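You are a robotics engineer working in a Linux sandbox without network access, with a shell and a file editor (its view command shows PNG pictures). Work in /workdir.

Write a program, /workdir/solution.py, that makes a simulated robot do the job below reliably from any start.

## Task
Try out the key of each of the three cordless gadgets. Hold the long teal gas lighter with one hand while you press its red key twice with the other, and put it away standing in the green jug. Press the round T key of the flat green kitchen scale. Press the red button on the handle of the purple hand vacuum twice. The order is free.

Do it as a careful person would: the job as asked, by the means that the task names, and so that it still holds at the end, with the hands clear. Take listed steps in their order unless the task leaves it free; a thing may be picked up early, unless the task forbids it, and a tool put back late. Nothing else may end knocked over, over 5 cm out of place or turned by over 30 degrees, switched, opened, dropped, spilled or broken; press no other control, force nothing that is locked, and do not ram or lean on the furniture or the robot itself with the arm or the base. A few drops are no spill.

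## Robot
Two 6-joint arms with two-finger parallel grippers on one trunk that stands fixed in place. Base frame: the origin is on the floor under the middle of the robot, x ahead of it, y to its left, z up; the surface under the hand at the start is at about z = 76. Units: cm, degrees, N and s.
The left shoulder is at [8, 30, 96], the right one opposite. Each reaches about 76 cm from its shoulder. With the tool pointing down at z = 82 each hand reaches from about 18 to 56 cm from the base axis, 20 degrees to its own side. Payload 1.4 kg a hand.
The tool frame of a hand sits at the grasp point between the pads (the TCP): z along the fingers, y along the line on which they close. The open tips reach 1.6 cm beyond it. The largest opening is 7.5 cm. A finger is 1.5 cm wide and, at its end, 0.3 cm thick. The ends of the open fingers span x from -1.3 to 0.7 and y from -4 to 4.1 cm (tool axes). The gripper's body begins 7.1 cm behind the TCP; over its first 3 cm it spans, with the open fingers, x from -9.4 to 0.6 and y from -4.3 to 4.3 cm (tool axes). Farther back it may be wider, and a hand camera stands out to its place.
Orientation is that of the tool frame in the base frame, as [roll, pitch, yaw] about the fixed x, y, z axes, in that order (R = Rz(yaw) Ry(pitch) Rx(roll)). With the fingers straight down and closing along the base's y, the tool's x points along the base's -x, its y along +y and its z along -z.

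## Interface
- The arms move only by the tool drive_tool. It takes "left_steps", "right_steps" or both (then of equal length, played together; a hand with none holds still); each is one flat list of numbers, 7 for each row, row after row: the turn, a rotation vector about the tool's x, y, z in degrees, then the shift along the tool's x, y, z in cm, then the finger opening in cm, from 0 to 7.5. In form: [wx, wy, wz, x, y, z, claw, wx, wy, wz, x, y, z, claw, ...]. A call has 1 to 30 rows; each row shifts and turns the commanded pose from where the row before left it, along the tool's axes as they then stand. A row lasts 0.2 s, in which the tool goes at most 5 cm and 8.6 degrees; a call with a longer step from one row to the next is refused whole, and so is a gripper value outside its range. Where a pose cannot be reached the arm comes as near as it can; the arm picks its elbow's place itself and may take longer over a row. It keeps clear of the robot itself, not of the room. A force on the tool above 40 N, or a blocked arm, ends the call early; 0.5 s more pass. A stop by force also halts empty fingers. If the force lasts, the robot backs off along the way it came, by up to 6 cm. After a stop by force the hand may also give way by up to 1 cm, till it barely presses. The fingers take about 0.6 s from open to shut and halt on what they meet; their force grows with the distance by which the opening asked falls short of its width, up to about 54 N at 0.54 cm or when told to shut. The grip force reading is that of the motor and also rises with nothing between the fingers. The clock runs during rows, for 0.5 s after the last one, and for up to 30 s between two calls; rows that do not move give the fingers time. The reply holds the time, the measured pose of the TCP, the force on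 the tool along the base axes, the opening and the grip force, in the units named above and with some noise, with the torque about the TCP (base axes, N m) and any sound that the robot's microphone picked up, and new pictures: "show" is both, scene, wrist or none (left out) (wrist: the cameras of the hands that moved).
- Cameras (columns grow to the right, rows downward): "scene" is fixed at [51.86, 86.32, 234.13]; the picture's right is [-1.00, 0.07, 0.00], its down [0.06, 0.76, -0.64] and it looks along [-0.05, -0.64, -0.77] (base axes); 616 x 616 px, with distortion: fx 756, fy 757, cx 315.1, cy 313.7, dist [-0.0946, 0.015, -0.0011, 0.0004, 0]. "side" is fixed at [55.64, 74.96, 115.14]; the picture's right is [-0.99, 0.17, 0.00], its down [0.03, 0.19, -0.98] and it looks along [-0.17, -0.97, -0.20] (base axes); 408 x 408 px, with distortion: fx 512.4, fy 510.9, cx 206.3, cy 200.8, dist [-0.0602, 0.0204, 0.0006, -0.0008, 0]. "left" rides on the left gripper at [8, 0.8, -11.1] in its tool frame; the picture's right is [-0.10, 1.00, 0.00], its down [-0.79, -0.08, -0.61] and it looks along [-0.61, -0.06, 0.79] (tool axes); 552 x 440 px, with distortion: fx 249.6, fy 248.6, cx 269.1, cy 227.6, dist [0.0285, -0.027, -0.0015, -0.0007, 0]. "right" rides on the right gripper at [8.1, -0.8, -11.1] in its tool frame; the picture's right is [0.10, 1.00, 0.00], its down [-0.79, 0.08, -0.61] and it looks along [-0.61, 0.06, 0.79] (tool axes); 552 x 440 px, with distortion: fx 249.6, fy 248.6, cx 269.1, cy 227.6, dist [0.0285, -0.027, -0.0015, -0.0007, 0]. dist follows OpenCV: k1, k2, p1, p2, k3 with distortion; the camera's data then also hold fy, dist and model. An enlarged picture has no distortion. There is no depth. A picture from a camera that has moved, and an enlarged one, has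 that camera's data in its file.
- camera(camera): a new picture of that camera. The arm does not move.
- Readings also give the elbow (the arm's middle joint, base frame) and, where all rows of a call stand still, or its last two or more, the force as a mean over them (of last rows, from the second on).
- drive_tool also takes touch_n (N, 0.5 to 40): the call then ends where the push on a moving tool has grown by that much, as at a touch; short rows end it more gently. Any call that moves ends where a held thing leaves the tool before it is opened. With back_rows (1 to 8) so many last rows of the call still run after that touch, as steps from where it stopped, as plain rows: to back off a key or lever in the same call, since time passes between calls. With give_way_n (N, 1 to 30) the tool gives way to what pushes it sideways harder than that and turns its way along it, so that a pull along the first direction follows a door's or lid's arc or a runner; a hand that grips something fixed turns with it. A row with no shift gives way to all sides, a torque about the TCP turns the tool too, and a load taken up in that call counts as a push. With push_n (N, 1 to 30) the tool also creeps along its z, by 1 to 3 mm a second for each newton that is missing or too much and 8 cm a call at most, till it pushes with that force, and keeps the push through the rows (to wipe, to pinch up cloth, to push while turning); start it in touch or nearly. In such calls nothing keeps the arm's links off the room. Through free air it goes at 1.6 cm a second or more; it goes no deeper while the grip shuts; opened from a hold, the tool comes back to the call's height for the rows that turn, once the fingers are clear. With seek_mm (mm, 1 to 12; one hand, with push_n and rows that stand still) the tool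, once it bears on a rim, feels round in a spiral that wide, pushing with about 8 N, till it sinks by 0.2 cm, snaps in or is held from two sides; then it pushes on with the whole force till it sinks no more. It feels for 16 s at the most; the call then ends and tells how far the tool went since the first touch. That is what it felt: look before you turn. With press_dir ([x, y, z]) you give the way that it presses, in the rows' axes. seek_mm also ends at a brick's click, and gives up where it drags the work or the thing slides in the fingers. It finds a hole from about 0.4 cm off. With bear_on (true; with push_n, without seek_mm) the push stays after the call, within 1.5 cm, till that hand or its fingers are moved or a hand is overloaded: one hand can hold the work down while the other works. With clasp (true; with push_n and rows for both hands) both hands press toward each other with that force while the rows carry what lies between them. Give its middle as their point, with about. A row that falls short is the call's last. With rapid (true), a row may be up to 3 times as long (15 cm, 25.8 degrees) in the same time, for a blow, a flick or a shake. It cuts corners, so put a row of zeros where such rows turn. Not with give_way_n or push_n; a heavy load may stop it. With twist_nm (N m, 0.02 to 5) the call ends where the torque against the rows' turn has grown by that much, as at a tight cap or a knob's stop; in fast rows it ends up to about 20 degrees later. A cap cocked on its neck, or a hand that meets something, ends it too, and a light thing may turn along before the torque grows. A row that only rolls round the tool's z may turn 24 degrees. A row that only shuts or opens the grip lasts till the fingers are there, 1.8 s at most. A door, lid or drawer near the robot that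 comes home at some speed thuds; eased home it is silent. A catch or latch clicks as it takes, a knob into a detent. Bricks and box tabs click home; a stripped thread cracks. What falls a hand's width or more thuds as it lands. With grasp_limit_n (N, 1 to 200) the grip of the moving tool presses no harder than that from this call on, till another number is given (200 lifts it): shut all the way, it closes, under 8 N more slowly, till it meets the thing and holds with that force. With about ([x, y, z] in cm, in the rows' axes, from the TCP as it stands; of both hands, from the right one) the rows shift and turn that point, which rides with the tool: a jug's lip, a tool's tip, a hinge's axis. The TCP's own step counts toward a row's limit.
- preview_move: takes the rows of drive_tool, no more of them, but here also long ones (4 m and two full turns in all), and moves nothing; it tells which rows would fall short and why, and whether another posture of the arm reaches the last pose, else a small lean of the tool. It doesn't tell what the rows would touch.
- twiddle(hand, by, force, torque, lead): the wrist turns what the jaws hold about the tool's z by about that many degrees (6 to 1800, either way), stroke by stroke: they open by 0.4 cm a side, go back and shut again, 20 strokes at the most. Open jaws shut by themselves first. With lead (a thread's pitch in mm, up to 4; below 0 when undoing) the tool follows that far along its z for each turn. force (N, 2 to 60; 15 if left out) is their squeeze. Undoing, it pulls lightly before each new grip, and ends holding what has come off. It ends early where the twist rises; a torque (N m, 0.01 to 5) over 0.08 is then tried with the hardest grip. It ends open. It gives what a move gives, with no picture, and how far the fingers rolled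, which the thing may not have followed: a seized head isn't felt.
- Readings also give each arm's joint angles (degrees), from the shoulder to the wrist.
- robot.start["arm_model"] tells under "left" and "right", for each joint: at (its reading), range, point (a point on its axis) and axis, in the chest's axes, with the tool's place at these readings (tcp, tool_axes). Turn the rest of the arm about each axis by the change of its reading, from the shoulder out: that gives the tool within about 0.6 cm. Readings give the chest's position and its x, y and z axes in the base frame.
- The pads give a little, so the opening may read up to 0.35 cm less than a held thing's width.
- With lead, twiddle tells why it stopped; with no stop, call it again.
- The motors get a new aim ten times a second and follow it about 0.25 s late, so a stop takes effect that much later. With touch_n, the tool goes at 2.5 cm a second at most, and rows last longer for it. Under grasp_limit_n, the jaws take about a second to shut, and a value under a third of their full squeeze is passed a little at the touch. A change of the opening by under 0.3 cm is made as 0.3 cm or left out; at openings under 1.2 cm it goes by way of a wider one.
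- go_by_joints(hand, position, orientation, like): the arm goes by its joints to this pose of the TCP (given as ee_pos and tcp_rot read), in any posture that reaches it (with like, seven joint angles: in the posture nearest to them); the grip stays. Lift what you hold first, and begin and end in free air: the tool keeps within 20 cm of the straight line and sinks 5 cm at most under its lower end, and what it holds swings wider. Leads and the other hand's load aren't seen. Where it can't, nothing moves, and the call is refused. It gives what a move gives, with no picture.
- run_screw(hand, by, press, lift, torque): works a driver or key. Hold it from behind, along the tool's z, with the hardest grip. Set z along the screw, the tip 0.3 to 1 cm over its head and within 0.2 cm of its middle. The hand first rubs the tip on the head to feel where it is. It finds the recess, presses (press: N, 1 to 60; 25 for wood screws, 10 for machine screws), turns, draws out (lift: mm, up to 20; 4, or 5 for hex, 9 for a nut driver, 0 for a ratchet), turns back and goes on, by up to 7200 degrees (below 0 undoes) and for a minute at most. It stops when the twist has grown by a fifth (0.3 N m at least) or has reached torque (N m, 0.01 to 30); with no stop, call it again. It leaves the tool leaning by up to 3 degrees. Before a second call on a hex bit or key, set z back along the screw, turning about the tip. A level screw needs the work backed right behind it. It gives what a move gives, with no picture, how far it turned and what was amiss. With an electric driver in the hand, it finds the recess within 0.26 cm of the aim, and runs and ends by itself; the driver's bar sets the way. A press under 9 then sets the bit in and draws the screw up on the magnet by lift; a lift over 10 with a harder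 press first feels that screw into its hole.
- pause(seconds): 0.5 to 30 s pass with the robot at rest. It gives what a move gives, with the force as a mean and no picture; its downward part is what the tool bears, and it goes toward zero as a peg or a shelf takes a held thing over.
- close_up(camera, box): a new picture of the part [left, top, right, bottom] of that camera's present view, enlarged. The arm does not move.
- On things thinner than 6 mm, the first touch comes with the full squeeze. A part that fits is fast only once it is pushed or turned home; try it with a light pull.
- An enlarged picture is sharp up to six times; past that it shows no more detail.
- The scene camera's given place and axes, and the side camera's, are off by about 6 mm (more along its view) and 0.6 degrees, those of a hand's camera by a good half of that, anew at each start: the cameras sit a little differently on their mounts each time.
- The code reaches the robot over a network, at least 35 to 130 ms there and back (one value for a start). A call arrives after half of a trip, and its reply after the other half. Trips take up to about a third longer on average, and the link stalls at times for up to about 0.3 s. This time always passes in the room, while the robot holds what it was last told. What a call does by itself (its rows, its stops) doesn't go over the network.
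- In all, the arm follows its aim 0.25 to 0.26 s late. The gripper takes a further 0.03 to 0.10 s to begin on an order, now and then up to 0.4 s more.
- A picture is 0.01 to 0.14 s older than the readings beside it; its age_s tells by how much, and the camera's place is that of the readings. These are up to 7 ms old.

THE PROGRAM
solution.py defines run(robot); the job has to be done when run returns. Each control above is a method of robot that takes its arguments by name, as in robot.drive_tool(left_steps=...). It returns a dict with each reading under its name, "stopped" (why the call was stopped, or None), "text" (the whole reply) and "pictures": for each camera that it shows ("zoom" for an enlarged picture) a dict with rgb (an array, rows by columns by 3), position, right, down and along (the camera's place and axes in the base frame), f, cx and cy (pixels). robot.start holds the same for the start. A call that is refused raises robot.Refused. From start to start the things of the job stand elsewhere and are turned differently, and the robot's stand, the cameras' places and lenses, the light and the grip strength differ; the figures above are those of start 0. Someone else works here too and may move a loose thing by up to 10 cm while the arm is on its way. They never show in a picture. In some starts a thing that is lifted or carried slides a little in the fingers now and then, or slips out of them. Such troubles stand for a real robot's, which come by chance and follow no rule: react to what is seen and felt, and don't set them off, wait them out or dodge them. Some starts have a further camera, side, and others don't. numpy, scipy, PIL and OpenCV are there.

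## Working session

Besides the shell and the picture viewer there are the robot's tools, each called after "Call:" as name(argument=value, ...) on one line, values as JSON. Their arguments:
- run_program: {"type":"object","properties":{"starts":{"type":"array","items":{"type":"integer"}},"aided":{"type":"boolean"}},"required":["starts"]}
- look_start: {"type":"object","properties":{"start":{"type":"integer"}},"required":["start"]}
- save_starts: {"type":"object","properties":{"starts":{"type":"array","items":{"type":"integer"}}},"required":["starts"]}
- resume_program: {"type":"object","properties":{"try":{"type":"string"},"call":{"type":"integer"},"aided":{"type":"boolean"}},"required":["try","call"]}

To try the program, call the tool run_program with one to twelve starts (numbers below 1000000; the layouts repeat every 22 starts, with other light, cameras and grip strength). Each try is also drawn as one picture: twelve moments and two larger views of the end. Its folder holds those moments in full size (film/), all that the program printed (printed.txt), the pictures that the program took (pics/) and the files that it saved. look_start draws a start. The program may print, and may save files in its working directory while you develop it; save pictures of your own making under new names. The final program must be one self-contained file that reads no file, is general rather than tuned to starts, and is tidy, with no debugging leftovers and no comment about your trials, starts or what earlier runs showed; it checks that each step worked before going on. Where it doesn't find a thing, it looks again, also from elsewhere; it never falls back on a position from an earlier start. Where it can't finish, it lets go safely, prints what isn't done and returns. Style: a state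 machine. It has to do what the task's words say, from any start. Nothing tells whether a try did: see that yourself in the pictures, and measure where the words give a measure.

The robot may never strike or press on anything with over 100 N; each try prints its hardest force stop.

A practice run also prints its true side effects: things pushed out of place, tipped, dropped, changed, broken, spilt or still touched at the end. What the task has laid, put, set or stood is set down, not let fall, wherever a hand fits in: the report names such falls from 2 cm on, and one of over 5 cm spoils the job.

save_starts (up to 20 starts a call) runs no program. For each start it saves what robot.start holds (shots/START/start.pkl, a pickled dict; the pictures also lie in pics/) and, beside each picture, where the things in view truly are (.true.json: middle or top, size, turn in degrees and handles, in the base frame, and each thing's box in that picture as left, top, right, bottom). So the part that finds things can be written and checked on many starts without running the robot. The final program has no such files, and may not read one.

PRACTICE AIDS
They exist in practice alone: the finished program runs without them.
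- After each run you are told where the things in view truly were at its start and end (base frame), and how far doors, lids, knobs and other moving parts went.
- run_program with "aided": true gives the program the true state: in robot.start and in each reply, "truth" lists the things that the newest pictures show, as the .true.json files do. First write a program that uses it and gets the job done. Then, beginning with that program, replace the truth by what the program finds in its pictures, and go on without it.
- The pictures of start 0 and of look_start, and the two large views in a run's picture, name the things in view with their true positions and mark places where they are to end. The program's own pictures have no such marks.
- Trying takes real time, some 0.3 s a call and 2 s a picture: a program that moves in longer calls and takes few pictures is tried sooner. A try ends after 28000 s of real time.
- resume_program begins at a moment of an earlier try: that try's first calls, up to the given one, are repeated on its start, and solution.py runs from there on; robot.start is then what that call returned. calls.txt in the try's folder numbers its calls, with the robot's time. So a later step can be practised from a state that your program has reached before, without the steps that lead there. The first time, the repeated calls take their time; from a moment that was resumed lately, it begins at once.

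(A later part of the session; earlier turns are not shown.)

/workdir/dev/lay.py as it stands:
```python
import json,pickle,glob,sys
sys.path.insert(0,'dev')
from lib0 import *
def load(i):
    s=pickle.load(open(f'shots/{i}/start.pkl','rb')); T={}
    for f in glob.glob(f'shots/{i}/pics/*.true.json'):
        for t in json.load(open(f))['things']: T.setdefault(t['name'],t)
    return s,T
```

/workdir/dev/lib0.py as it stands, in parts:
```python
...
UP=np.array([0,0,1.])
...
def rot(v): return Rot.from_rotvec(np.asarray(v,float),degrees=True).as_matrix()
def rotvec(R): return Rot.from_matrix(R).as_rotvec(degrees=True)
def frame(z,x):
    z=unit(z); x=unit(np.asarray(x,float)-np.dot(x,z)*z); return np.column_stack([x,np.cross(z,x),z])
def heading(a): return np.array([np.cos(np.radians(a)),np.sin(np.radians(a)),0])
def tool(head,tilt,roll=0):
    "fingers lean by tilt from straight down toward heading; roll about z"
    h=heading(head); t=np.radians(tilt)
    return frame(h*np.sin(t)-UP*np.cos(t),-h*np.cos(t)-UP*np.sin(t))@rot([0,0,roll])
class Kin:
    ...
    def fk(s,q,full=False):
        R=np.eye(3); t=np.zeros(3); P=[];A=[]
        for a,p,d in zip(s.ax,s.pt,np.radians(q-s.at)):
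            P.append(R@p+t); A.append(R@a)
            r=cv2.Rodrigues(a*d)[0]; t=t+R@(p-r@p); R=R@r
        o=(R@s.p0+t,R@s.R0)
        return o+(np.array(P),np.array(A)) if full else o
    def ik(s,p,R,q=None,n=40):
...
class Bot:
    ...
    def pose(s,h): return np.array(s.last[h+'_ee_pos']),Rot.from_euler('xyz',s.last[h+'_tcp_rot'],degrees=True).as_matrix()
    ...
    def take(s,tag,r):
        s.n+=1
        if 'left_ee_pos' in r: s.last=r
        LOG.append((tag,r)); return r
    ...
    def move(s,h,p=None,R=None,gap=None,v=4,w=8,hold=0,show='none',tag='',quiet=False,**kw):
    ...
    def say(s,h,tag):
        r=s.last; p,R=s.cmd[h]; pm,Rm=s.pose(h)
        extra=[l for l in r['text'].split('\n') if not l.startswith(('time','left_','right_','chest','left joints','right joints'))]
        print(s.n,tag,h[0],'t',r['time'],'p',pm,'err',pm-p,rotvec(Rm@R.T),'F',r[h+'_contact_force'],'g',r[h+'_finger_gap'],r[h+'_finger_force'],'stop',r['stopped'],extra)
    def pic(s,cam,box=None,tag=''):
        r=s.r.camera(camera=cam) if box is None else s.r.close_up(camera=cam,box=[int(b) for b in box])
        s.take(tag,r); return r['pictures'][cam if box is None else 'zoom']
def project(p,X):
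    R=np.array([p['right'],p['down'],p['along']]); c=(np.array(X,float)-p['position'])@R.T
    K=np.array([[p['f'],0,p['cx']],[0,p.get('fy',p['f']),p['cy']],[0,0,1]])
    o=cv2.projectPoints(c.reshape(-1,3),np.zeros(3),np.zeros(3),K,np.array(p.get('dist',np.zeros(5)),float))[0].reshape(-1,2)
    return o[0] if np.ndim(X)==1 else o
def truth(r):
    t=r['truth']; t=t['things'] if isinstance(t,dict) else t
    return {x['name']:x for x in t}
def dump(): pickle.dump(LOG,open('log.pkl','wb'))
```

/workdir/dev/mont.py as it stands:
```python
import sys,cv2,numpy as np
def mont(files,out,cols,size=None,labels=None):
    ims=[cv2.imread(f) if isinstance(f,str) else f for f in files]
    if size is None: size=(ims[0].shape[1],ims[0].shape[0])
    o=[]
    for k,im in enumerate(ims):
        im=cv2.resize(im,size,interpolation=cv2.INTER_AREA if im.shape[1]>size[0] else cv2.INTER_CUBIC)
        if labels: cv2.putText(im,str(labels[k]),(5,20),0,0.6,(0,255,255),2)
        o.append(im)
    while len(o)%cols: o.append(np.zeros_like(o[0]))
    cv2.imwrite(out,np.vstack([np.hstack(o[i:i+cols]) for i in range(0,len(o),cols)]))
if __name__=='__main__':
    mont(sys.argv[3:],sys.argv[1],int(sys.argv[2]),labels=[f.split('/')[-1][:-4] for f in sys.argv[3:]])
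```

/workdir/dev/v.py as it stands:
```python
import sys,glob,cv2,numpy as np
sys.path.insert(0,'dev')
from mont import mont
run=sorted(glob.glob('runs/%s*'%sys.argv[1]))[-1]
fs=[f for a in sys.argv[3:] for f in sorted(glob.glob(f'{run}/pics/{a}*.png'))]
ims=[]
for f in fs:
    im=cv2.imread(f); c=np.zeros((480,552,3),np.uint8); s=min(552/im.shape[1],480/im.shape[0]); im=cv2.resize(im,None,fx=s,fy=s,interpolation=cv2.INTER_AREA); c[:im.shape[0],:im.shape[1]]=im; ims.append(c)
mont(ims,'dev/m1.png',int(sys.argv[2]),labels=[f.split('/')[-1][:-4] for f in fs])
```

View /workdir/dev/m1.png

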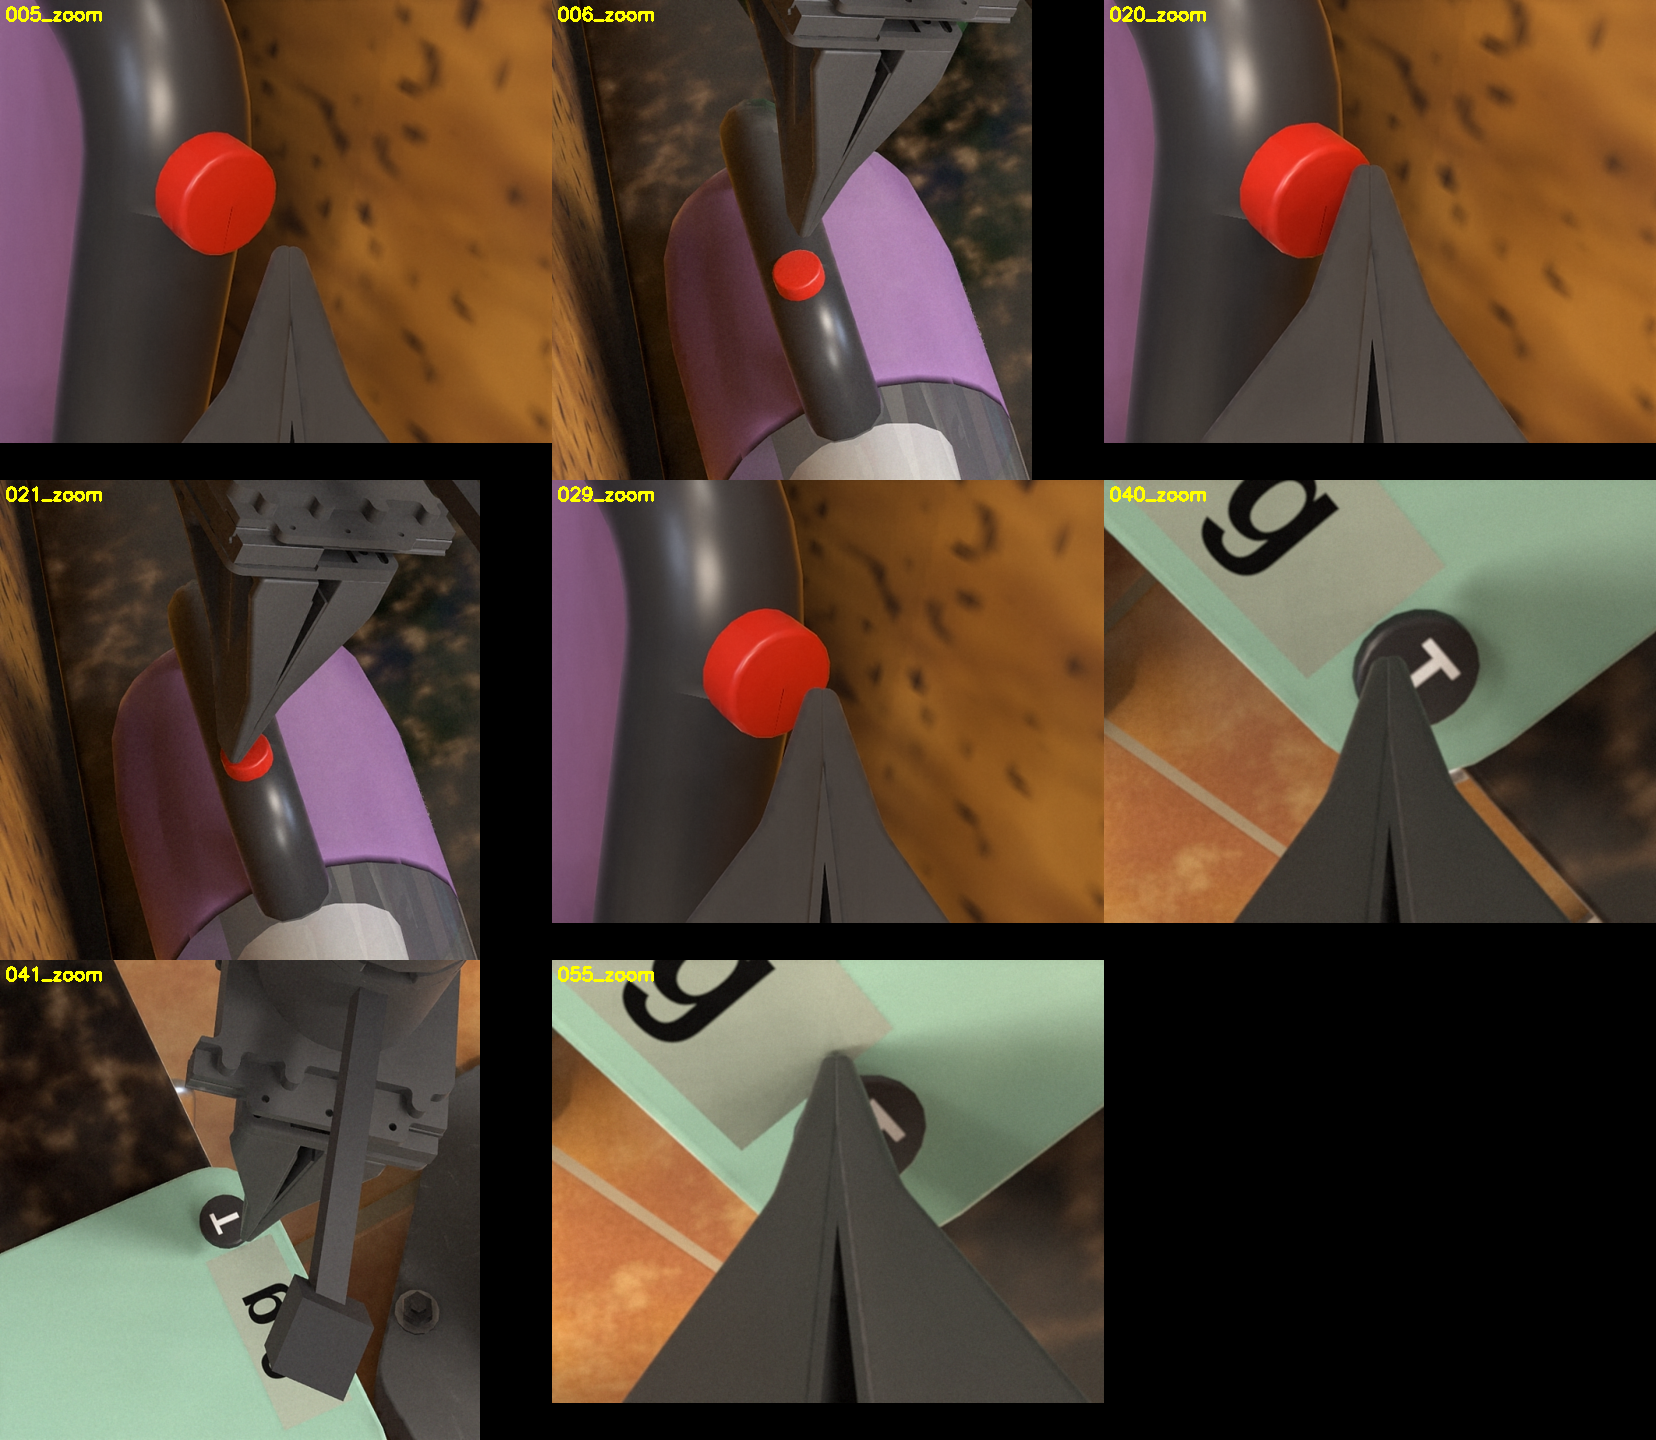

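```bash
cd /workdir; cat > dev/stiff.py <<'E'
from lay import *
import re
L=pickle.load(open('runs/004_start4/log.pkl','rb'))
lines=[l for l in open('runs/004_start4/printed.txt') if ' err ' in l]
K={h:Kin(L[0][1],h) for h in('left','right')}
D=[];Tq=[]
for l in lines:
    n=int(l.split()[0]); r=L[n][1]; h='left' if ' l t ' in l else 'right'
    if 'touch' in l: continue
    v=[np.array(x.split(),float) for x in re.findall(r'\[([-0-9. ]+)\]',l)[:3]]
    q=np.array(r[h+'_joint angles'])[[0,1,3,4,5,6]]
    p,R,P,A=K[h].fk(q,True)
    J=np.vstack([np.cross(A,p-P).T/100,A.T])
    dq=-np.linalg.solve(J,np.r_[v[1]/100,np.radians(v[2])])
    tau=-J.T@np.r_[r[h+'_contact_force'],r[h+'_wrist_torque']]
    D.append(dq);Tq.append(tau)
    print(l.split(' t ')[0].ljust(16),np.degrees(dq),tau)
D=np.array(D);Tq=np.array(Tq)
print((D*Tq).sum(0)/(D*D).sum(0))
E
cd dev; python3 stiff.py
```

```text
1 up r           [ 0.14 -1.11 -0.24 -0.06 -0.01 -0.06] [-0.18 -1.17 -1.65 -0.7   0.07 -0.05]
2 vac far r      [ 0.13 -0.85  0.97 -1.04  0.22  0.37] [ 0.17  0.7   1.57  1.   -0.01 -0.11]
3 vac near r     [-0.13  0.76 -0.35 -0.82  0.08  0.15] [-0.65 -0.95 -3.44 -2.56  0.3   0.51]
7 down r         [-0.08  0.46  0.2  -0.86  0.12  0.18] [ 0.18  0.25 -0.13 -0.22  0.01  0.01]
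8 down r         [-0.08  0.45  0.68 -0.94  0.14  0.18] [ 0.03  0.81 -0.   -0.34  0.1   0.09]
9 down r         [-0.05  0.34  0.99 -0.93  0.1   0.11] [-0.86  0.97  0.48  0.03  0.35 -0.05]
10 down r        [-0.08  0.35  1.11 -1.07  0.08  0.08] [ 0.09  1.14  0.79  0.22  0.06 -0.04]
11 down r        [-0.07  0.44  1.05 -0.98  0.08  0.1 ] [-0.24  0.69  0.54  0.19  0.14 -0.01]
12 down r        [-0.04  0.44  0.67 -0.81  0.1   0.12] [ 0.24  0.03  0.56  0.43 -0.09 -0.09]
13 down r        [-0.06  0.59  0.72 -0.81  0.09  0.1 ] [ 0.11  0.53  0.41  0.13  0.   -0.02]
14 down r        [-0.06  0.45  0.91 -0.76  0.1   0.11] [-0.6   1.51  1.66  0.79  0.24 -0.19]
15 down r        [-0.11  0.61  1.08 -0.68  0.14  0.13] [-0.29  1.02 -0.2  -0.52  0.2   0.13]
16 down r        [-0.02  0.75  1.22 -0.58  0.14  0.12] [ 0.48  2.19  2.13  0.95 -0.02 -0.2 ]
17 down r        [ 0.02  0.77  1.54 -0.52  0.19  0.14] [-0.34  1.46  0.72  0.07  0.18 -0.03]
21 up r          [-0.02  0.35  0.55  0.79  0.16  0.11] [-0.17  0.59  0.29  0.09  0.06  0.04]
22 up r          [ 0.02 -0.06  0.29  0.06  0.14  0.17] [-0.62 -0.72 -1.75 -1.14  0.23  0.24]
23 up r          [ 0.01 -0.39  0.2  -0.12  0.11  0.18] [-0.14 -0.86 -0.68 -0.22 -0.02  0.01]
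24 up r          [-0.03 -0.81  0.3  -0.3   0.16  0.1 ] [-0.65 -1.12 -1.62 -0.93  0.17  0.16]
25 pause r       [-0.06 -0.82  0.36 -0.34  0.06  0.13] [ 0.07 -0.9  -0.87 -0.37 -0.08  0.1 ]
29 still r       [-0.01  0.    0.02 -0.02 -0.06 -0.09] [-0.62 -0.41 -0.85 -0.55  0.18  0.1 ]
30 up r          [ 0.05 -0.42 -0.92  0.53  0.04 -0.08] [-0.34 -1.53 -0.99 -0.22 -0.02  0.04]
31 pause r       [ 0.08 -0.41 -0.8   0.51  0.06 -0.06] [ 0.14 -1.14 -0.9  -0.31 -0.1   0.04]
32 vac far r     [ 0.05 -0.19 -0.11  0.6  -0.   -0.19] [ 0.75  0.76  2.67  1.72 -0.21 -0.36]
33 scale far l   [ 0.07  0.56 -0.59 -0.28 -0.42 -0.44] [ 0.53 -0.56 -1.69 -1.15 -0.12 -0.29]
34 scale near l  [ 0.11  0.96 -0.18 -0.79 -0.19  0.06] [ 0.12 -0.93 -2.69 -1.77 -0.02 -0.28]
38 down l        [ 0.08  0.81 -0.06 -0.76 -0.2   0.03] [ 0.33 -0.05 -0.58 -0.45 -0.12 -0.06]
39 down l        [ 0.06  0.57  0.12 -0.8  -0.2   0.01] [ 0.34 -0.41 -0.96 -0.63 -0.13 -0.08]
40 down l        [ 0.02  0.75  0.24 -0.59 -0.23 -0.02] [ 0.22  0.14 -0.51 -0.45 -0.14 -0.03]
41 down l        [ 0.09  0.6   0.42 -0.83 -0.22 -0.05] [-0.07  0.07 -0.56 -0.47 -0.01 -0.08]
42 down l        [ 0.07  0.62  0.6  -0.83 -0.21  0.03] [ 0.01  0.46  0.14 -0.07 -0.08  0.  ]
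43 down l        [ 0.05  0.58  0.8  -0.98 -0.22  0.01] [ 0.11  0.74  0.27 -0.06 -0.09 -0.01]
44 down l        [ 0.03  0.92  0.78 -1.21 -0.23 -0.01] [ 0.17  1.1   0.53  0.   -0.15  0.06]
45 down l        [ 0.06  1.22  0.82 -1.55 -0.22  0.02] [-0.23  1.93  0.95  0.03 -0.14  0.05]
46 down l        [ 0.1   1.57  0.98 -2.06 -0.24 -0.03] [ 0.05  1.77  0.15 -0.5  -0.22 -0.04]
47 down l        [ 0.04  1.88  1.13 -2.53 -0.47 -0.14] [-0.13  2.32 -0.45 -1.13 -0.25 -0.16]
48 down l        [ 0.    2.33  1.15 -2.91 -0.49 -0.17] [-0.11  3.28  0.93 -0.45 -0.3  -0.04]
51 up l          [ 0.02 -1.28  0.04 -0.18 -0.47 -0.08] [-0.13 -0.86  0.01  0.38  0.13  0.08]
[87.17 59.01 39.21 14.07 24.51 19.96]
```

```bash
cd /workdir; cat > dev/ik3.py <<'E'
from lay import *
s,T=load(2); KR=Kin(s,'right'); KL=Kin(s,'left')
th=np.radians(30)
for kx,ky in((46,-16),(51,-16),(56,-16),(51,-10)):
 for yaw in(90,):
  for rho in(15,30):
    n=heading(yaw); u=rot(n*-rho)@UP
    k=np.array([kx,ky,86.]); R=frame(n*np.sin(th)-u*np.cos(th),n); g=k-3.5*n-1.45*u
    q,e=KR.ik(g,R,[0,30,90,50,90,80]); o=f'{kx,ky} yaw {yaw} rho {rho} u {u} R {np.round(q)} {e:.1f}'
    for phi in(40,):
      for sg in(1,-1):
        f=np.radians(phi); RL=frame(-n*np.sin(f)-u*np.cos(f),sg*np.cross(n,u))
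        q,e=KL.ik(k+2*u-1.6*RL[:,2],RL,[30,30,90,50,90,0]); o+=f' | L{phi},{sg} x{RL[0,0]:.1f} {np.round(q)} {e:.1f}'
    print(o)
print('jug')
for j in([47.2,-54],[52.7,-59.2],[62.3,-54.8],[67.3,-50.1],[61.3,-43.3],[45,-45]):
    hd=np.degrees(np.arctan2(j[1]+30,j[0]-6)); o=str(j)
    for z in(96,105,115):
        R=tool(hd,60,0); q,e=KR.ik(np.array([*j,z]),R,[hd,30,90,0,90,0]); o+=f' | {np.round(q)} {e:.1f}'
    print(o)
E
cd dev; python3 ik3.py
```

```text
(46, -16) yaw 90 rho 15 u [-0.26  0.    0.97] R [ -2.  30. 110.  26.  59.  87.] 0.0 | L40,1 x1.0 [  47.   40.   88.   13.   73. -118.] 5.0 | L40,-1 x-1.0 [41. 54. 58. 31. 69. 42.] 0.0
(46, -16) yaw 90 rho 30 u [-0.5   0.    0.87] R [ -3.  26. 124.   2.  59.  87.] 0.0 | L40,1 x0.9 [  51.   38.  101.   -7.   84. -118.] 7.0 | L40,-1 x-0.9 [44. 44. 79. 10. 78. 38.] 0.0
(51, -16) yaw 90 rho 15 u [-0.26  0.    0.97] R [-2. 39. 95. 32. 59. 88.] 0.0 | L40,1 x1.0 [  43.   47.   74.   20.   71. -118.] 6.2 | L40,-1 x-1.0 [37. 76. 14. 53. 67. 40.] 0.1
(51, -16) yaw 90 rho 30 u [-0.5   0.    0.87] R [ -2.  34. 110.   8.  59.  88.] 0.0 | L40,1 x0.9 [  46.   44.   90.   -1.   80. -118.] 8.1 | L40,-1 x-0.9 [40. 53. 61. 19. 76. 35.] 0.0
(56, -16) yaw 90 rho 15 u [-0.26  0.    0.97] R [-2. 50. 76. 40. 60. 88.] 0.0 | L40,1 x1.0 [  40.   58.   55.   30.   68. -118.] 7.3 | L40,-1 x-1.0 [34. 83.  2. 57. 66. 38.] 3.8
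(56, -16) yaw 90 rho 30 u [-0.5   0.    0.87] R [-2. 43. 94. 15. 59. 88.] 0.0 | L40,1 x0.9 [  42.   51.   76.    6.   77. -118.] 9.1 | L40,-1 x-0.9 [37. 69. 30. 34. 73. 33.] 0.0
(51, -10) yaw 90 rho 15 u [-0.26  0.    0.97] R [ 6. 39. 96. 27. 62. 97.] 0.0 | L40,1 x1.0 [  38.   39.   89.   15.   67. -118.] 7.8 | L40,-1 x-1.0 [32. 56. 52. 37. 64. 35.] 0.0
(51, -10) yaw 90 rho 30 u [-0.5   0.    0.87] R [  6.  34. 111.   3.  63.  96.] 0.0 | L40,1 x0.9 [  41.   36.  104.   -7.   76. -118.] 9.4 | L40,-1 x-0.9 [35. 44. 78. 12. 72. 31.] 0.0
jug
[47.2, -54] | [-30.   9. 119.  -8.  90.   0.] 0.0 | [-30.   4. 103.  13.  90.   0.] 0.0 | [-30.   7.  76.  36.  90.   0.] 0.0
[52.7, -59.2] | [-32.  24.  99.  -3.  90.   0.] 0.0 | [-32.  20.  83.  16.  90.   0.] 0.0 | [-32.  27.  51.  43.  90.   0.] 0.0
[62.3, -54.8] | [-24.  38.  77.   5.  90.   0.] 0.0 | [-24.  37.  58.  25.  90.   0.] 0.0 | [-24.  55.   2.  62.  90.   0.] 2.0
[67.3, -50.1] | [-18.  45.  64.  10.  90.   0.] 0.0 | [-18.  48.  39.  33.  90.   0.] 0.0 | [-18.  58.   2.  58.  90.   0.] 3.9
[61.3, -43.3] | [-14.  28.  94.  -1.  90.   0.] 0.0 | [-14.  25.  77.  18.  90.   0.] 0.0 | [-14.  33.  40.  47.  90.   0.] 0.0
[45, -45] | [-21.  -4. 132.  -8.  90.   0.] 0.0 | [-21.  -9. 115.  13.  90.   0.] 0.0 | [-21.  -6.  90.  36.  90.   0.] 0.0
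```

```bash
cd /workdir; cat >> dev/lib0.py <<'E'
KP=np.array([80,80,80,10,10,10.])
def zoomat(b,cam,X,w,tag=''):
    p=b.r.start['pictures'][cam] if cam in('scene','side') else b.pic(cam)
    u=project(p,X); H,W=p['rgb'].shape[:2]; u=np.clip(u,w,[W-w,H-w]); return b.pic(cam,[u[0]-w,u[1]-w,u[0]+w,u[1]+w],tag)
def now(b,n):
    T=truth(b.last); return T[n]['now'] if n in T else None
def settle(b,h,p,R,n=2,tag='settle'):
    for i in range(n):
        pm,Rm=b.pose(h); pc,Rc=b.cmd[h]
        b.move(h,pc+(p-pm),R@Rm.T@Rc,tag=tag,quiet=i<n-1)
E
cat > dev/e3.py <<'E'
def run(robot):
    b=Bot(robot); T=truth(robot.start); K={h:Kin(robot.start,h) for h in('left','right')}
    b.pic('right',[180,150,360,290]); b.pic('left',[180,150,360,290])
    b.move('left',[34,15,100],gap=0,tag='left up',hold=3)
    zoomat(b,'side',[34,15,102],45)
    h='right'
    k=np.array(T['lighter trigger']['centre']); n=heading(T['gas lighter']['yaw']); th=np.radians(30)
    g=k-3.5*n; g[2]=78.4
    R=frame(n*np.sin(th)-UP*np.cos(th),n)
    b.move(h,b.cmd[h][0]+[0,0,6],tag='up')
    b.move(h,g+[0,0,9],R,gap=5.5,tag='above',show='wrist')
    b.move(h,g+[0,0,3],R,tag='near',show='wrist')
    b.move(h,g,R,tag='down'); settle(b,h,g,R); b.pic(h)
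    b.move(h,gap=0,hold=3,tag='close',show='wrist')
    b.move(h,g+[0,0,7],tag='lift',show='wrist')
    print(truth(b.last)['gas lighter'])
    n=heading(90); u=rot(n*-25)@UP; k=np.array([46,-14,86.]); R=frame(n*np.sin(th)-u*np.cos(th),n); g=k-3.5*n-1.45*u
    b.move(h,g,R,tag='present'); settle(b,h,g,R); b.pic('scene'); b.pic(h)
    T=truth(b.last); print(T['gas lighter'],T['lighter trigger'])
    u=-np.array(T['lighter trigger']['axis']); k=np.array(T['lighter trigger']['centre'])+0.4*u
    h='left'; f=np.radians(40); RL=frame(-n*np.sin(f)-u*np.cos(f),-np.cross(n,u)); tip=np.array([-0.3,0,1.6])
    b.move(h,k+4*u-RL@tip-8*RL[:,2],RL,tag='L far',show='both')
    p=k+1.5*u-RL@tip
    b.move(h,p,RL,tag='L near'); settle(b,h,p,RL); b.pic('right'); b.pic('scene'); zoomat(b,'left',k+u,46)
    q0=b.q(h); qg,e=K[h].ik(k-0.4*u-RL@tip,RL,q0); pg,Rg,P,A=K[h].fk(qg,True); J=np.cross(A,k-P).T/100
    fr=np.array([.1,.6,.8,.8,.2,.1])*np.clip((qg-q0)/0.5,-1,1)
    for i,F in enumerate((0,1,2,3,4,5,6,7,8,10,12)):
        q=qg+fr+np.degrees(J.T@(-u*F)/KP)
        r=b.move(h,*K[h].fk(q),v=0.7,tag=f'F{F}'); b.say('right','   ')
        print('   now',now(b,'lighter trigger'),b.pose(h)[0]-pg, truth(b.last)['lighter trigger']['centre'])
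        if 'heard' in r['text']: break
    b.pic('right'); b.pic('scene'); zoomat(b,'left',k+u,46)
    b.move(h,p+u,RL,tag='L back'); b.pic('right')
    T=truth(b.last); print(T['gas lighter'],T['lighter trigger'])
    dump()
E
cat dev/lib0.py dev/e3.py > solution.py
```

```text
(no output)
```

Call:
run_program(starts=[4], aided=true)

```text
start 4: the program ran to its end; ended at 44 s after 44 calls; force stops 0; side effects: none; picture: runs/005_start4/film.png
truly, at the start (base frame, cm): gas lighter middle [48.3, -22.1, 77.5], turned 86.0 degrees; lighter trigger middle [48.0, -26.1, 79.4], slid to -0.0 (shut 0.0, open 0.4); jug middle [51.6, -46.2, 84.0], turned 17.0 degrees; kitchen scale tare button middle [42.5, 5.2, 77.4], slid to -0.0 (shut 0.0, open 0.2); hand vacuum power button middle [61.3, -22.3, 91.2], slid to -0.0 (shut 0.0, open 0.2); hand vacuum middle [62.0, -14.3, 83.6], turned -95.0 degrees; capsule lid middle [54.0, 38.3, 100.1], turned to -0.0 degrees (shut 0.0, open 100.0); kitchen scale middle [49.0, 8.6, 76.6], turned -95.0 degrees; coffee machine middle [60.7, 37.7, 87.6], turned -95.0 degrees; coffee key middle [63.1, 33.9, 96.5], slid to -0.0 (shut 0.0, open 0.4); water tank middle [70.7, 36.7, 86.7], turned -95.0 degrees; coffee machine cord middle [71.4, 27.6, 77.4]; toaster cancel button middle [58.1, 61.1, 79.8], slid to -0.0 (shut 0.0, open 0.2); sixth sideboard door middle [41.5, -17.4, 46.5], turned to 0.0 degrees (shut 0.0, open 95.0)
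truly, at the end (base frame, cm): gas lighter middle [48.3, -22.1, 77.5], turned 86.0 degrees; lighter trigger middle [48.0, -26.1, 79.4], slid to -0.0 (shut 0.0, open 0.4); jug middle [52.8, -47.1, 84.0], turned 12.0 degrees; kitchen scale tare button middle [42.5, 5.2, 77.4], slid to -0.0 (shut 0.0, open 0.2); hand vacuum power button middle [61.3, -22.3, 91.2], slid to -0.0 (shut 0.0, open 0.2); hand vacuum middle [62.0, -14.3, 83.6], turned -95.0 degrees; kitchen scale middle [49.0, 8.6, 76.6], turned -95.0 degrees; sixth sideboard door middle [41.5, -17.4, 46.5], turned to 0.0 degrees (shut 0.0, open 95.0); capsule lid middle [54.0, 38.3, 100.1], turned to -0.0 degrees (shut 0.0, open 100.0); coffee key middle [63.1, 33.9, 96.5], slid to -0.0 (shut 0.0, open 0.4); coffee machine middle [60.7, 37.7, 87.6], turned -95.0 degrees
truly, parts that move: lighter trigger slides from 0 (shut) to 4 (open) mm: -0 at the start, -0 to -0 on the way, -0 at the end; kitchen scale tare button slides from 0 (shut) to 2 (open) mm: -0 at the start, -0 to -0 on the way, -0 at the end; hand vacuum power button slides from 0 (shut) to 2 (open) mm: -0 at the start, -0 to -0 on the way, -0 at the end; capsule lid turns from 0 (shut) to 100 (open) degrees: -0 at the start, -0 to -0 on the way, -0 at the end; coffee key slides from 0 (shut) to 4 (open) mm: -0 at the start, -0 to -0 on the way, -0 at the end; toaster cancel button slides from 0 (shut) to 2 (open) mm: -0 at the start, -0 to -0 on the way, -0 at the end; sixth sideboard door turns from 0 (shut) to 95 (open) degrees: 0 at the start, 0 to 0 on the way, 0 at the end
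 [29.82 13.21 96.41] err [-11.92  31.92  21.42] [31.65 -1.69 -0.71] F [1.9, -1.8, 0.9] g 0.0 43.3 stop None ['stops so far: 2']
33     r t 37.2 p [ 47.03 -17.73  83.24] err [ 4.45  0.64 11.54] [  0.71 -13.67   2.73] F [1.6, -0.2, -1.7] g 0.0 43.3 stop None ['stops so far: 2']
   now -0.0 [-13.7   34.3   16.12] [48.0, -26.1, 79.4]
34 F6 l t 38.1 p [29.44 14.21 95.97] err [-11.96  32.42  21.81] [31.99 -1.56 -0.72] F [0.0, -0.1, -0.3] g 0.0 43.9 stop None ['stops so far: 2']
34     r t 38.1 p [ 47.03 -17.74  83.25] err [ 4.45  0.63 11.55] [  0.71 -13.67   2.73] F [1.5, 0.5, -2.1] g 0.0 42.9 stop None ['stops so far: 2']
   now -0.0 [-14.08  35.3   15.68] [48.0, -26.1, 79.4]
35 F7 l t 39.1 p [29.16 15.08 95.61] err [-11.89  32.77  22.25] [32.04 -1.77 -0.73] F [3.5, -2.7, 0.7] g 0.0 44.0 stop None ['stops so far: 2']
35     r t 39.1 p [ 47.03 -17.74  83.25] err [ 4.45  0.63 11.55] [  0.71 -13.67   2.73] F [1.0, 0.3, -1.0] g 0.0 43.1 stop None ['stops so far: 2']
   now -0.0 [-14.36  36.17  15.32] [48.0, -26.1, 79.4]
36 F8 l t 40.2 p [28.77 15.97 95.09] err [-11.92  33.13  22.52] [31.85 -1.57 -0.43] F [-1.9, -0.2, -1.9] g 0.0 43.8 stop None ['stops so far: 2']
36     r t 40.2 p [ 47.04 -17.75  83.26] err [ 4.46  0.62 11.56] [  0.71 -13.67   2.73] F [2.2, 0.2, -2.5] g 0.0 43.2 stop None ['stops so far: 2']
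   now -0.0 [-14.75  37.06  14.8 ] [48.0, -26.1, 79.4]
37 F10 l t 41.4 p [28.06 17.63 94.44] err [-11.88  33.69  23.39] [31.98 -1.71 -0.53] F [1.7, -1.5, 0.9] g 0.0 43.3 stop None ['stops so far: 2']
37     r t 41.4 p [ 47.04 -17.75  83.26] err [ 4.46  0.62 11.56] [  0.71 -13.67   2.73] F [1.9, 0.1, -2.1] g 0.0 42.8 stop None ['stops so far: 2']
   now -0.0 [-15.46  38.72  14.15] [48.0, -26.1, 79.4]
38 F12 l t 42.5 p [27.34 19.37 93.8 ] err [-11.81  34.3   24.19] [31.87 -1.81 -0.62] F [1.5, -0.5, -0.3] g 0.0 44.0 stop None ['stops so far: 2']
38     r t 42.5 p [ 47.04 -17.75  83.27] err [ 4.46  0.62 11.57] [  0.71 -13.67   2.73] F [1.5, 0.5, -1.9] g 0.0 43.0 stop None ['stops so far: 2']
   now -0.0 [-16.18  40.46  13.51] [48.0, -26.1, 79.4]
43 L back l t 44.2 p [ 35.21   3.7  100.56] err [-12.49  28.77  17.03] [32.18 -2.17 -0.22] F [-7.3, 6.2, -4.2] g 0.0 44.1 stop None ['stops so far: 2']
{'name': 'gas lighter', 'centre': [48.3, -22.1, 77.5], 'size': [24.0, 2.4, 3.0], 'yaw': 86.0, 'tilt': 0, 'foot_top_z': [76.0, 79.0]} {'name': 'lighter trigger', 'centre': [48.0, -26.1, 79.4], 'moves': 'slides', 'axis': [0.0, 0.0, -1.0], 'now': -0.0, 'shut_open': [0.0, 0.4]}
```

```bash
cd /workdir; head -22 runs/005_start4/printed.txt | cut -c1-520; python3 dev/v.py 005 3 001 002 004 006_r 007_r 008_r 009_r 010_r 011_r 012_r 013_r
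```

```text
3 left up l t 2.3 p [ 33.87  14.84 100.05] err [-0.13 -0.16  0.05] [-0.4 -0.3 -0.1] F [-0.2, 0.9, 0.2] g 0.0 43.4 stop None []
5 up r t 3.3 p [ 39.5  -30.15  93.99] err [-0.24 -0.07 -0.49] [-0.   0.8 -0.1] F [-0.6, 1.0, -1.5] g 7.49 0.0 stop None []
6 above r t 6.4 p [ 47.66 -29.26  87.58] err [-0.1   0.33  0.18] [-0.21 -0.16  1.3 ] F [3.9, -0.8, 0.7] g 5.5 0.2 stop None []
7 near r t 7.3 p [ 48.23 -29.15  83.04] err [0.47 0.44 1.64] [ 0.2  -2.09  1.29] F [-3.6, 2.2, 4.5] g 5.5 0.0 stop None []
8 down r t 8.3 p [ 48.79 -29.03  83.16] err [1.03 0.56 4.76] [ 0.65 -3.65  1.17] F [0.2, -0.1, 0.5] g 5.5 0.1 stop stopped in row 1 (right hand): the arm was blocked (forearm on something outside); the commanded pose is now the measured one ['the right forearm leant on something, up to 23 N', 'stops so far: 1', 'stopped in row 1 (right hand): the arm was blocked (forearm on something outside); the commanded pose is now the measured one']
10 settle r t 10.6 p [ 50.65 -29.33  82.89] err [ 6.15  1.08 13.45] [  1.15 -15.95   2.98] F [1.0, 1.0, 2.6] g 5.5 0.0 stop stopped in row 2 (right hand): the arm was blocked (forearm on something outside); the commanded pose is now the measured one ['the right forearm leant on something, up to 34 N', 'stops so far: 2', 'stopped in row 2 (right hand): the arm was blocked (forearm on something outside); the commanded pose is now the measured one']
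12 close r t 12.3 p [ 50.62 -29.44  82.77] err [ 6.12  0.97 13.33] [  0.56 -15.68   3.12] F [-1.8, 1.5, 1.8] g 0.0 42.7 stop None ['the right forearm leant on something, up to 5 N', 'stops so far: 2']
13 lift r t 13.9 p [ 49.25 -28.86  97.37] err [ 1.49  0.73 11.97] [  1.09 -13.97   2.95] F [-0.8, 0.5, -1.6] g 0.0 43.5 stop None ['stops so far: 2']
{'name': 'gas lighter', 'centre': [48.3, -22.1, 77.5], 'size': [24.0, 2.4, 3.0], 'yaw': 86.0, 'tilt': 0, 'foot_top_z': [76.0, 79.0]}
14 present r t 15.4 p [ 47.86 -16.77  97.06] err [ 1.25  0.73 12.37] [  0.49 -14.09   3.36] F [5.8, -0.2, 0.6] g 0.0 43.0 stop None ['stops so far: 2']
16 settle r t 17.5 p [ 46.94 -17.63  83.11] err [ 4.36  0.74 11.41] [  0.68 -13.4    2.87] F [-2.2, 0.9, -2.4] g 0.0 43.0 stop None ['stops so far: 2']
{'name': 'gas lighter', 'centre': [48.3, -22.1, 77.5], 'size': [24.0, 2.4, 3.0], 'yaw': 86.0, 'tilt': 0, 'foot_top_z': [76.0, 79.0]} {'name': 'lighter trigger', 'centre': [48.0, -26.1, 79.4], 'moves': 'slides', 'axis': [0.0, 0.0, -1.0], 'now': -0.0, 'shut_open': [0.0, 0.4]}
19 L far l t 19.6 p [43.23 -8.27 94.67] err [-4.47 11.66  3.52] [12.8  -0.91  0.  ] F [-4.4, 4.4, 0.8] g 0.0 43.9 stop None ["left hand out of reach, approached as far as the arm can: row 7 (row 7: the arm can't take that pose from this posture; short by 1.1 cm and 1.0 degrees)", 'stops so far: 2']
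20 L near l t 20.7 p [ 43.35 -12.05  85.99] err [-4.35 13.02  3.46] [11.4  -1.42 -0.06] F [1.9, -0.9, 2.8] g 0.0 43.7 stop None ['stops so far: 2']
22 settle l t 22.2 p [ 43.96 -13.98  83.36] err [-11.79  35.29   5.12] [32.6  -2.02 -0.11] F [-0.3, 0.9, 0.6] g 0.0 43.8 stop None ["left hand out of reach, approached as far as the arm can: row 1 (row 1: the arm can't take that pose from this posture; short by 3.9 cm and 3.0 degrees)", 'stops so far: 2']
28 F0 l t 32.5 p [31.2   8.85 98.92] err [-12.04  29.89  19.57] [31.76 -1.75 -0.45] F [3.8, -3.0, 1.3] g 0.0 44.4 stop None ['stops so far: 2']
28     r t 32.5 p [ 47.02 -17.72  83.23] err [ 4.44  0.65 11.53] [  0.7  -13.58   2.78] F [1.2, -0.3, -2.1] g 0.0 42.9 stop None ['stops so far: 2']
   now -0.0 [-12.32  29.94  18.63] [48.0, -26.1, 79.4]
29 F1 l t 33.4 p [30.92  9.76 98.33] err [-12.05  30.36  19.89] [31.76 -1.75 -0.52] F [3.1, -2.3, 1.0] g 0.0 43.9 stop None ['stops so far: 2']
29     r t 33.4 p [ 47.02 -17.72  83.23] err [ 4.44  0.65 11.53] [  0.7  -13.58   2.78] F [2.5, 0.1, -1.1] g 0.0 42.7 stop None ['stops so far: 2']
   now -0.0 [-12.6   30.85  18.04] [48.0, -26.1, 79.4]
30 F2 l t 34.4 p [30.62 10.59 97.86] err [-12.06  30.74  20.3 ] [31.75 -1.64 -0.62] F [1.5, -1.2, 0.4] g 0.0 44.3 stop None ['stops so far: 2']
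```

View /workdir/dev/m1.png

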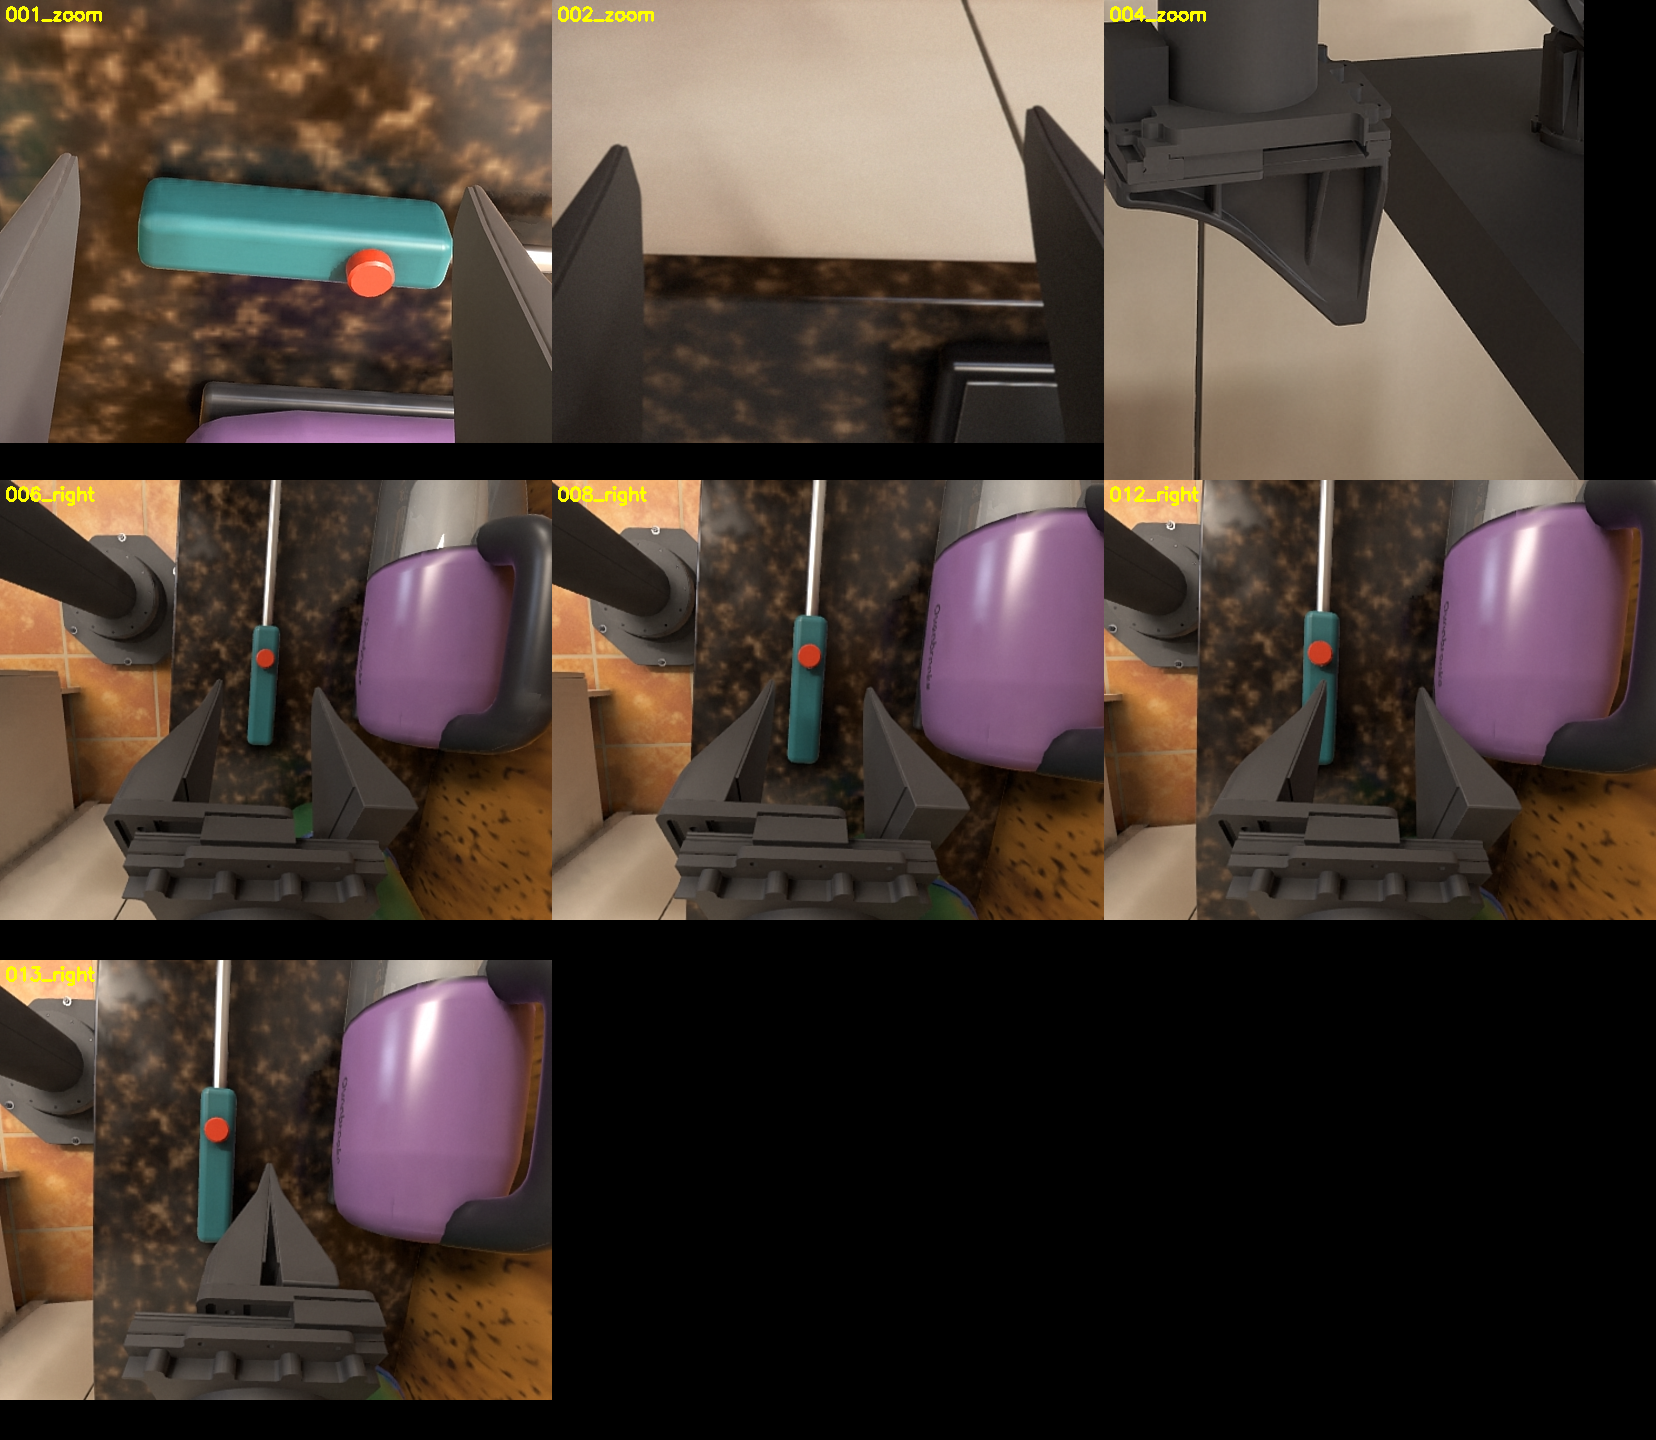

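```bash
cd /workdir; cat >> dev/lib0.py <<'E'
def jmove(b,K,h,q,gap=None,show='none',tag='',hold=1):
    p0,R0=b.cmd[h]; q0,e=K.ik(p0,R0,b.q(h)); gap=b.gap[h] if gap is None else gap
    n=1
    while True:
        P=[(p0,R0)]+[K.fk(q0+(q-q0)*(i+1)/n) for i in range(n)]
        rows=[[*rotvec(a[1].T@c[1]),*(a[1].T@(c[0]-a[0])),gap] for a,c in zip(P,P[1:])]
        m=max(max(np.linalg.norm(r[:3])/8,np.linalg.norm(r[3:6])/4) for r in rows)
        if m<=1: break
        n=max(n+1,int(n*m))
    rows=[float(x) for r in rows+[[0]*6+[gap]]*hold for x in r]
    while rows:
        a,rows=rows[:210],rows[210:]
        r=b.take(tag,b.r.drive_tool(**{h+'_steps':a},**({'show':show} if show!='none' and not rows else {})))
        if r['stopped'] or 'out of reach' in r['text']: b.cmd[h]=b.pose(h); b.say(h,tag); raise RuntimeError(r['text'][-400:])
    b.cmd[h]=P[-1]; b.gap[h]=gap; b.say(h,tag); return r
E
cat > dev/e4.py <<'E'
def run(robot):
    b=Bot(robot); h='right'; K=Kin(robot.start,h)
    try:
        b.move(h,b.cmd[h][0]+[0,0,12],tag='up',show='wrist')
        for p,hd,t,r in POSES:
            q,e=K.ik(np.array(p,float),tool(hd,t,r),[hd,30,90,30,90,r])
            if e>0.1: print('skip',p); continue
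            jmove(b,K,h,q,show='wrist',tag='pose')
    finally: dump()
POSES=[([40,-30,102],0,10,0),([40,-22,102],10,10,0),([40,-38,102],-10,10,0),([40,-30,110],0,20,0),([46,-30,106],0,30,0),
([46,-30,106],0,30,45),([46,-30,106],0,30,90),([48,-24,100],0,20,90),([48,-24,100],50,35,40),([48,-18,98],90,30,0),([48,-26,92],90,30,0),
([52,-24,102],0,40,90),([56,-24,102],0,45,90),([48,-24,104],0,25,0),([48,-24,104],0,25,-45),([48,-24,102],0,20,-90),([48,-24,100],-80,30,0),([48,-24,104],0,25,0),
([44,-36,108],-20,45,0),([44,-40,112],-20,60,0),([44,-40,104],-20,60,0),([44,-32,104],-10,60,0),([50,-42,108],-20,60,0),([46,-30,106],0,30,0),([40,-30,102],0,10,0)]
E
cat dev/lib0.py dev/e4.py > solution.py
```

```text
(no output)
```

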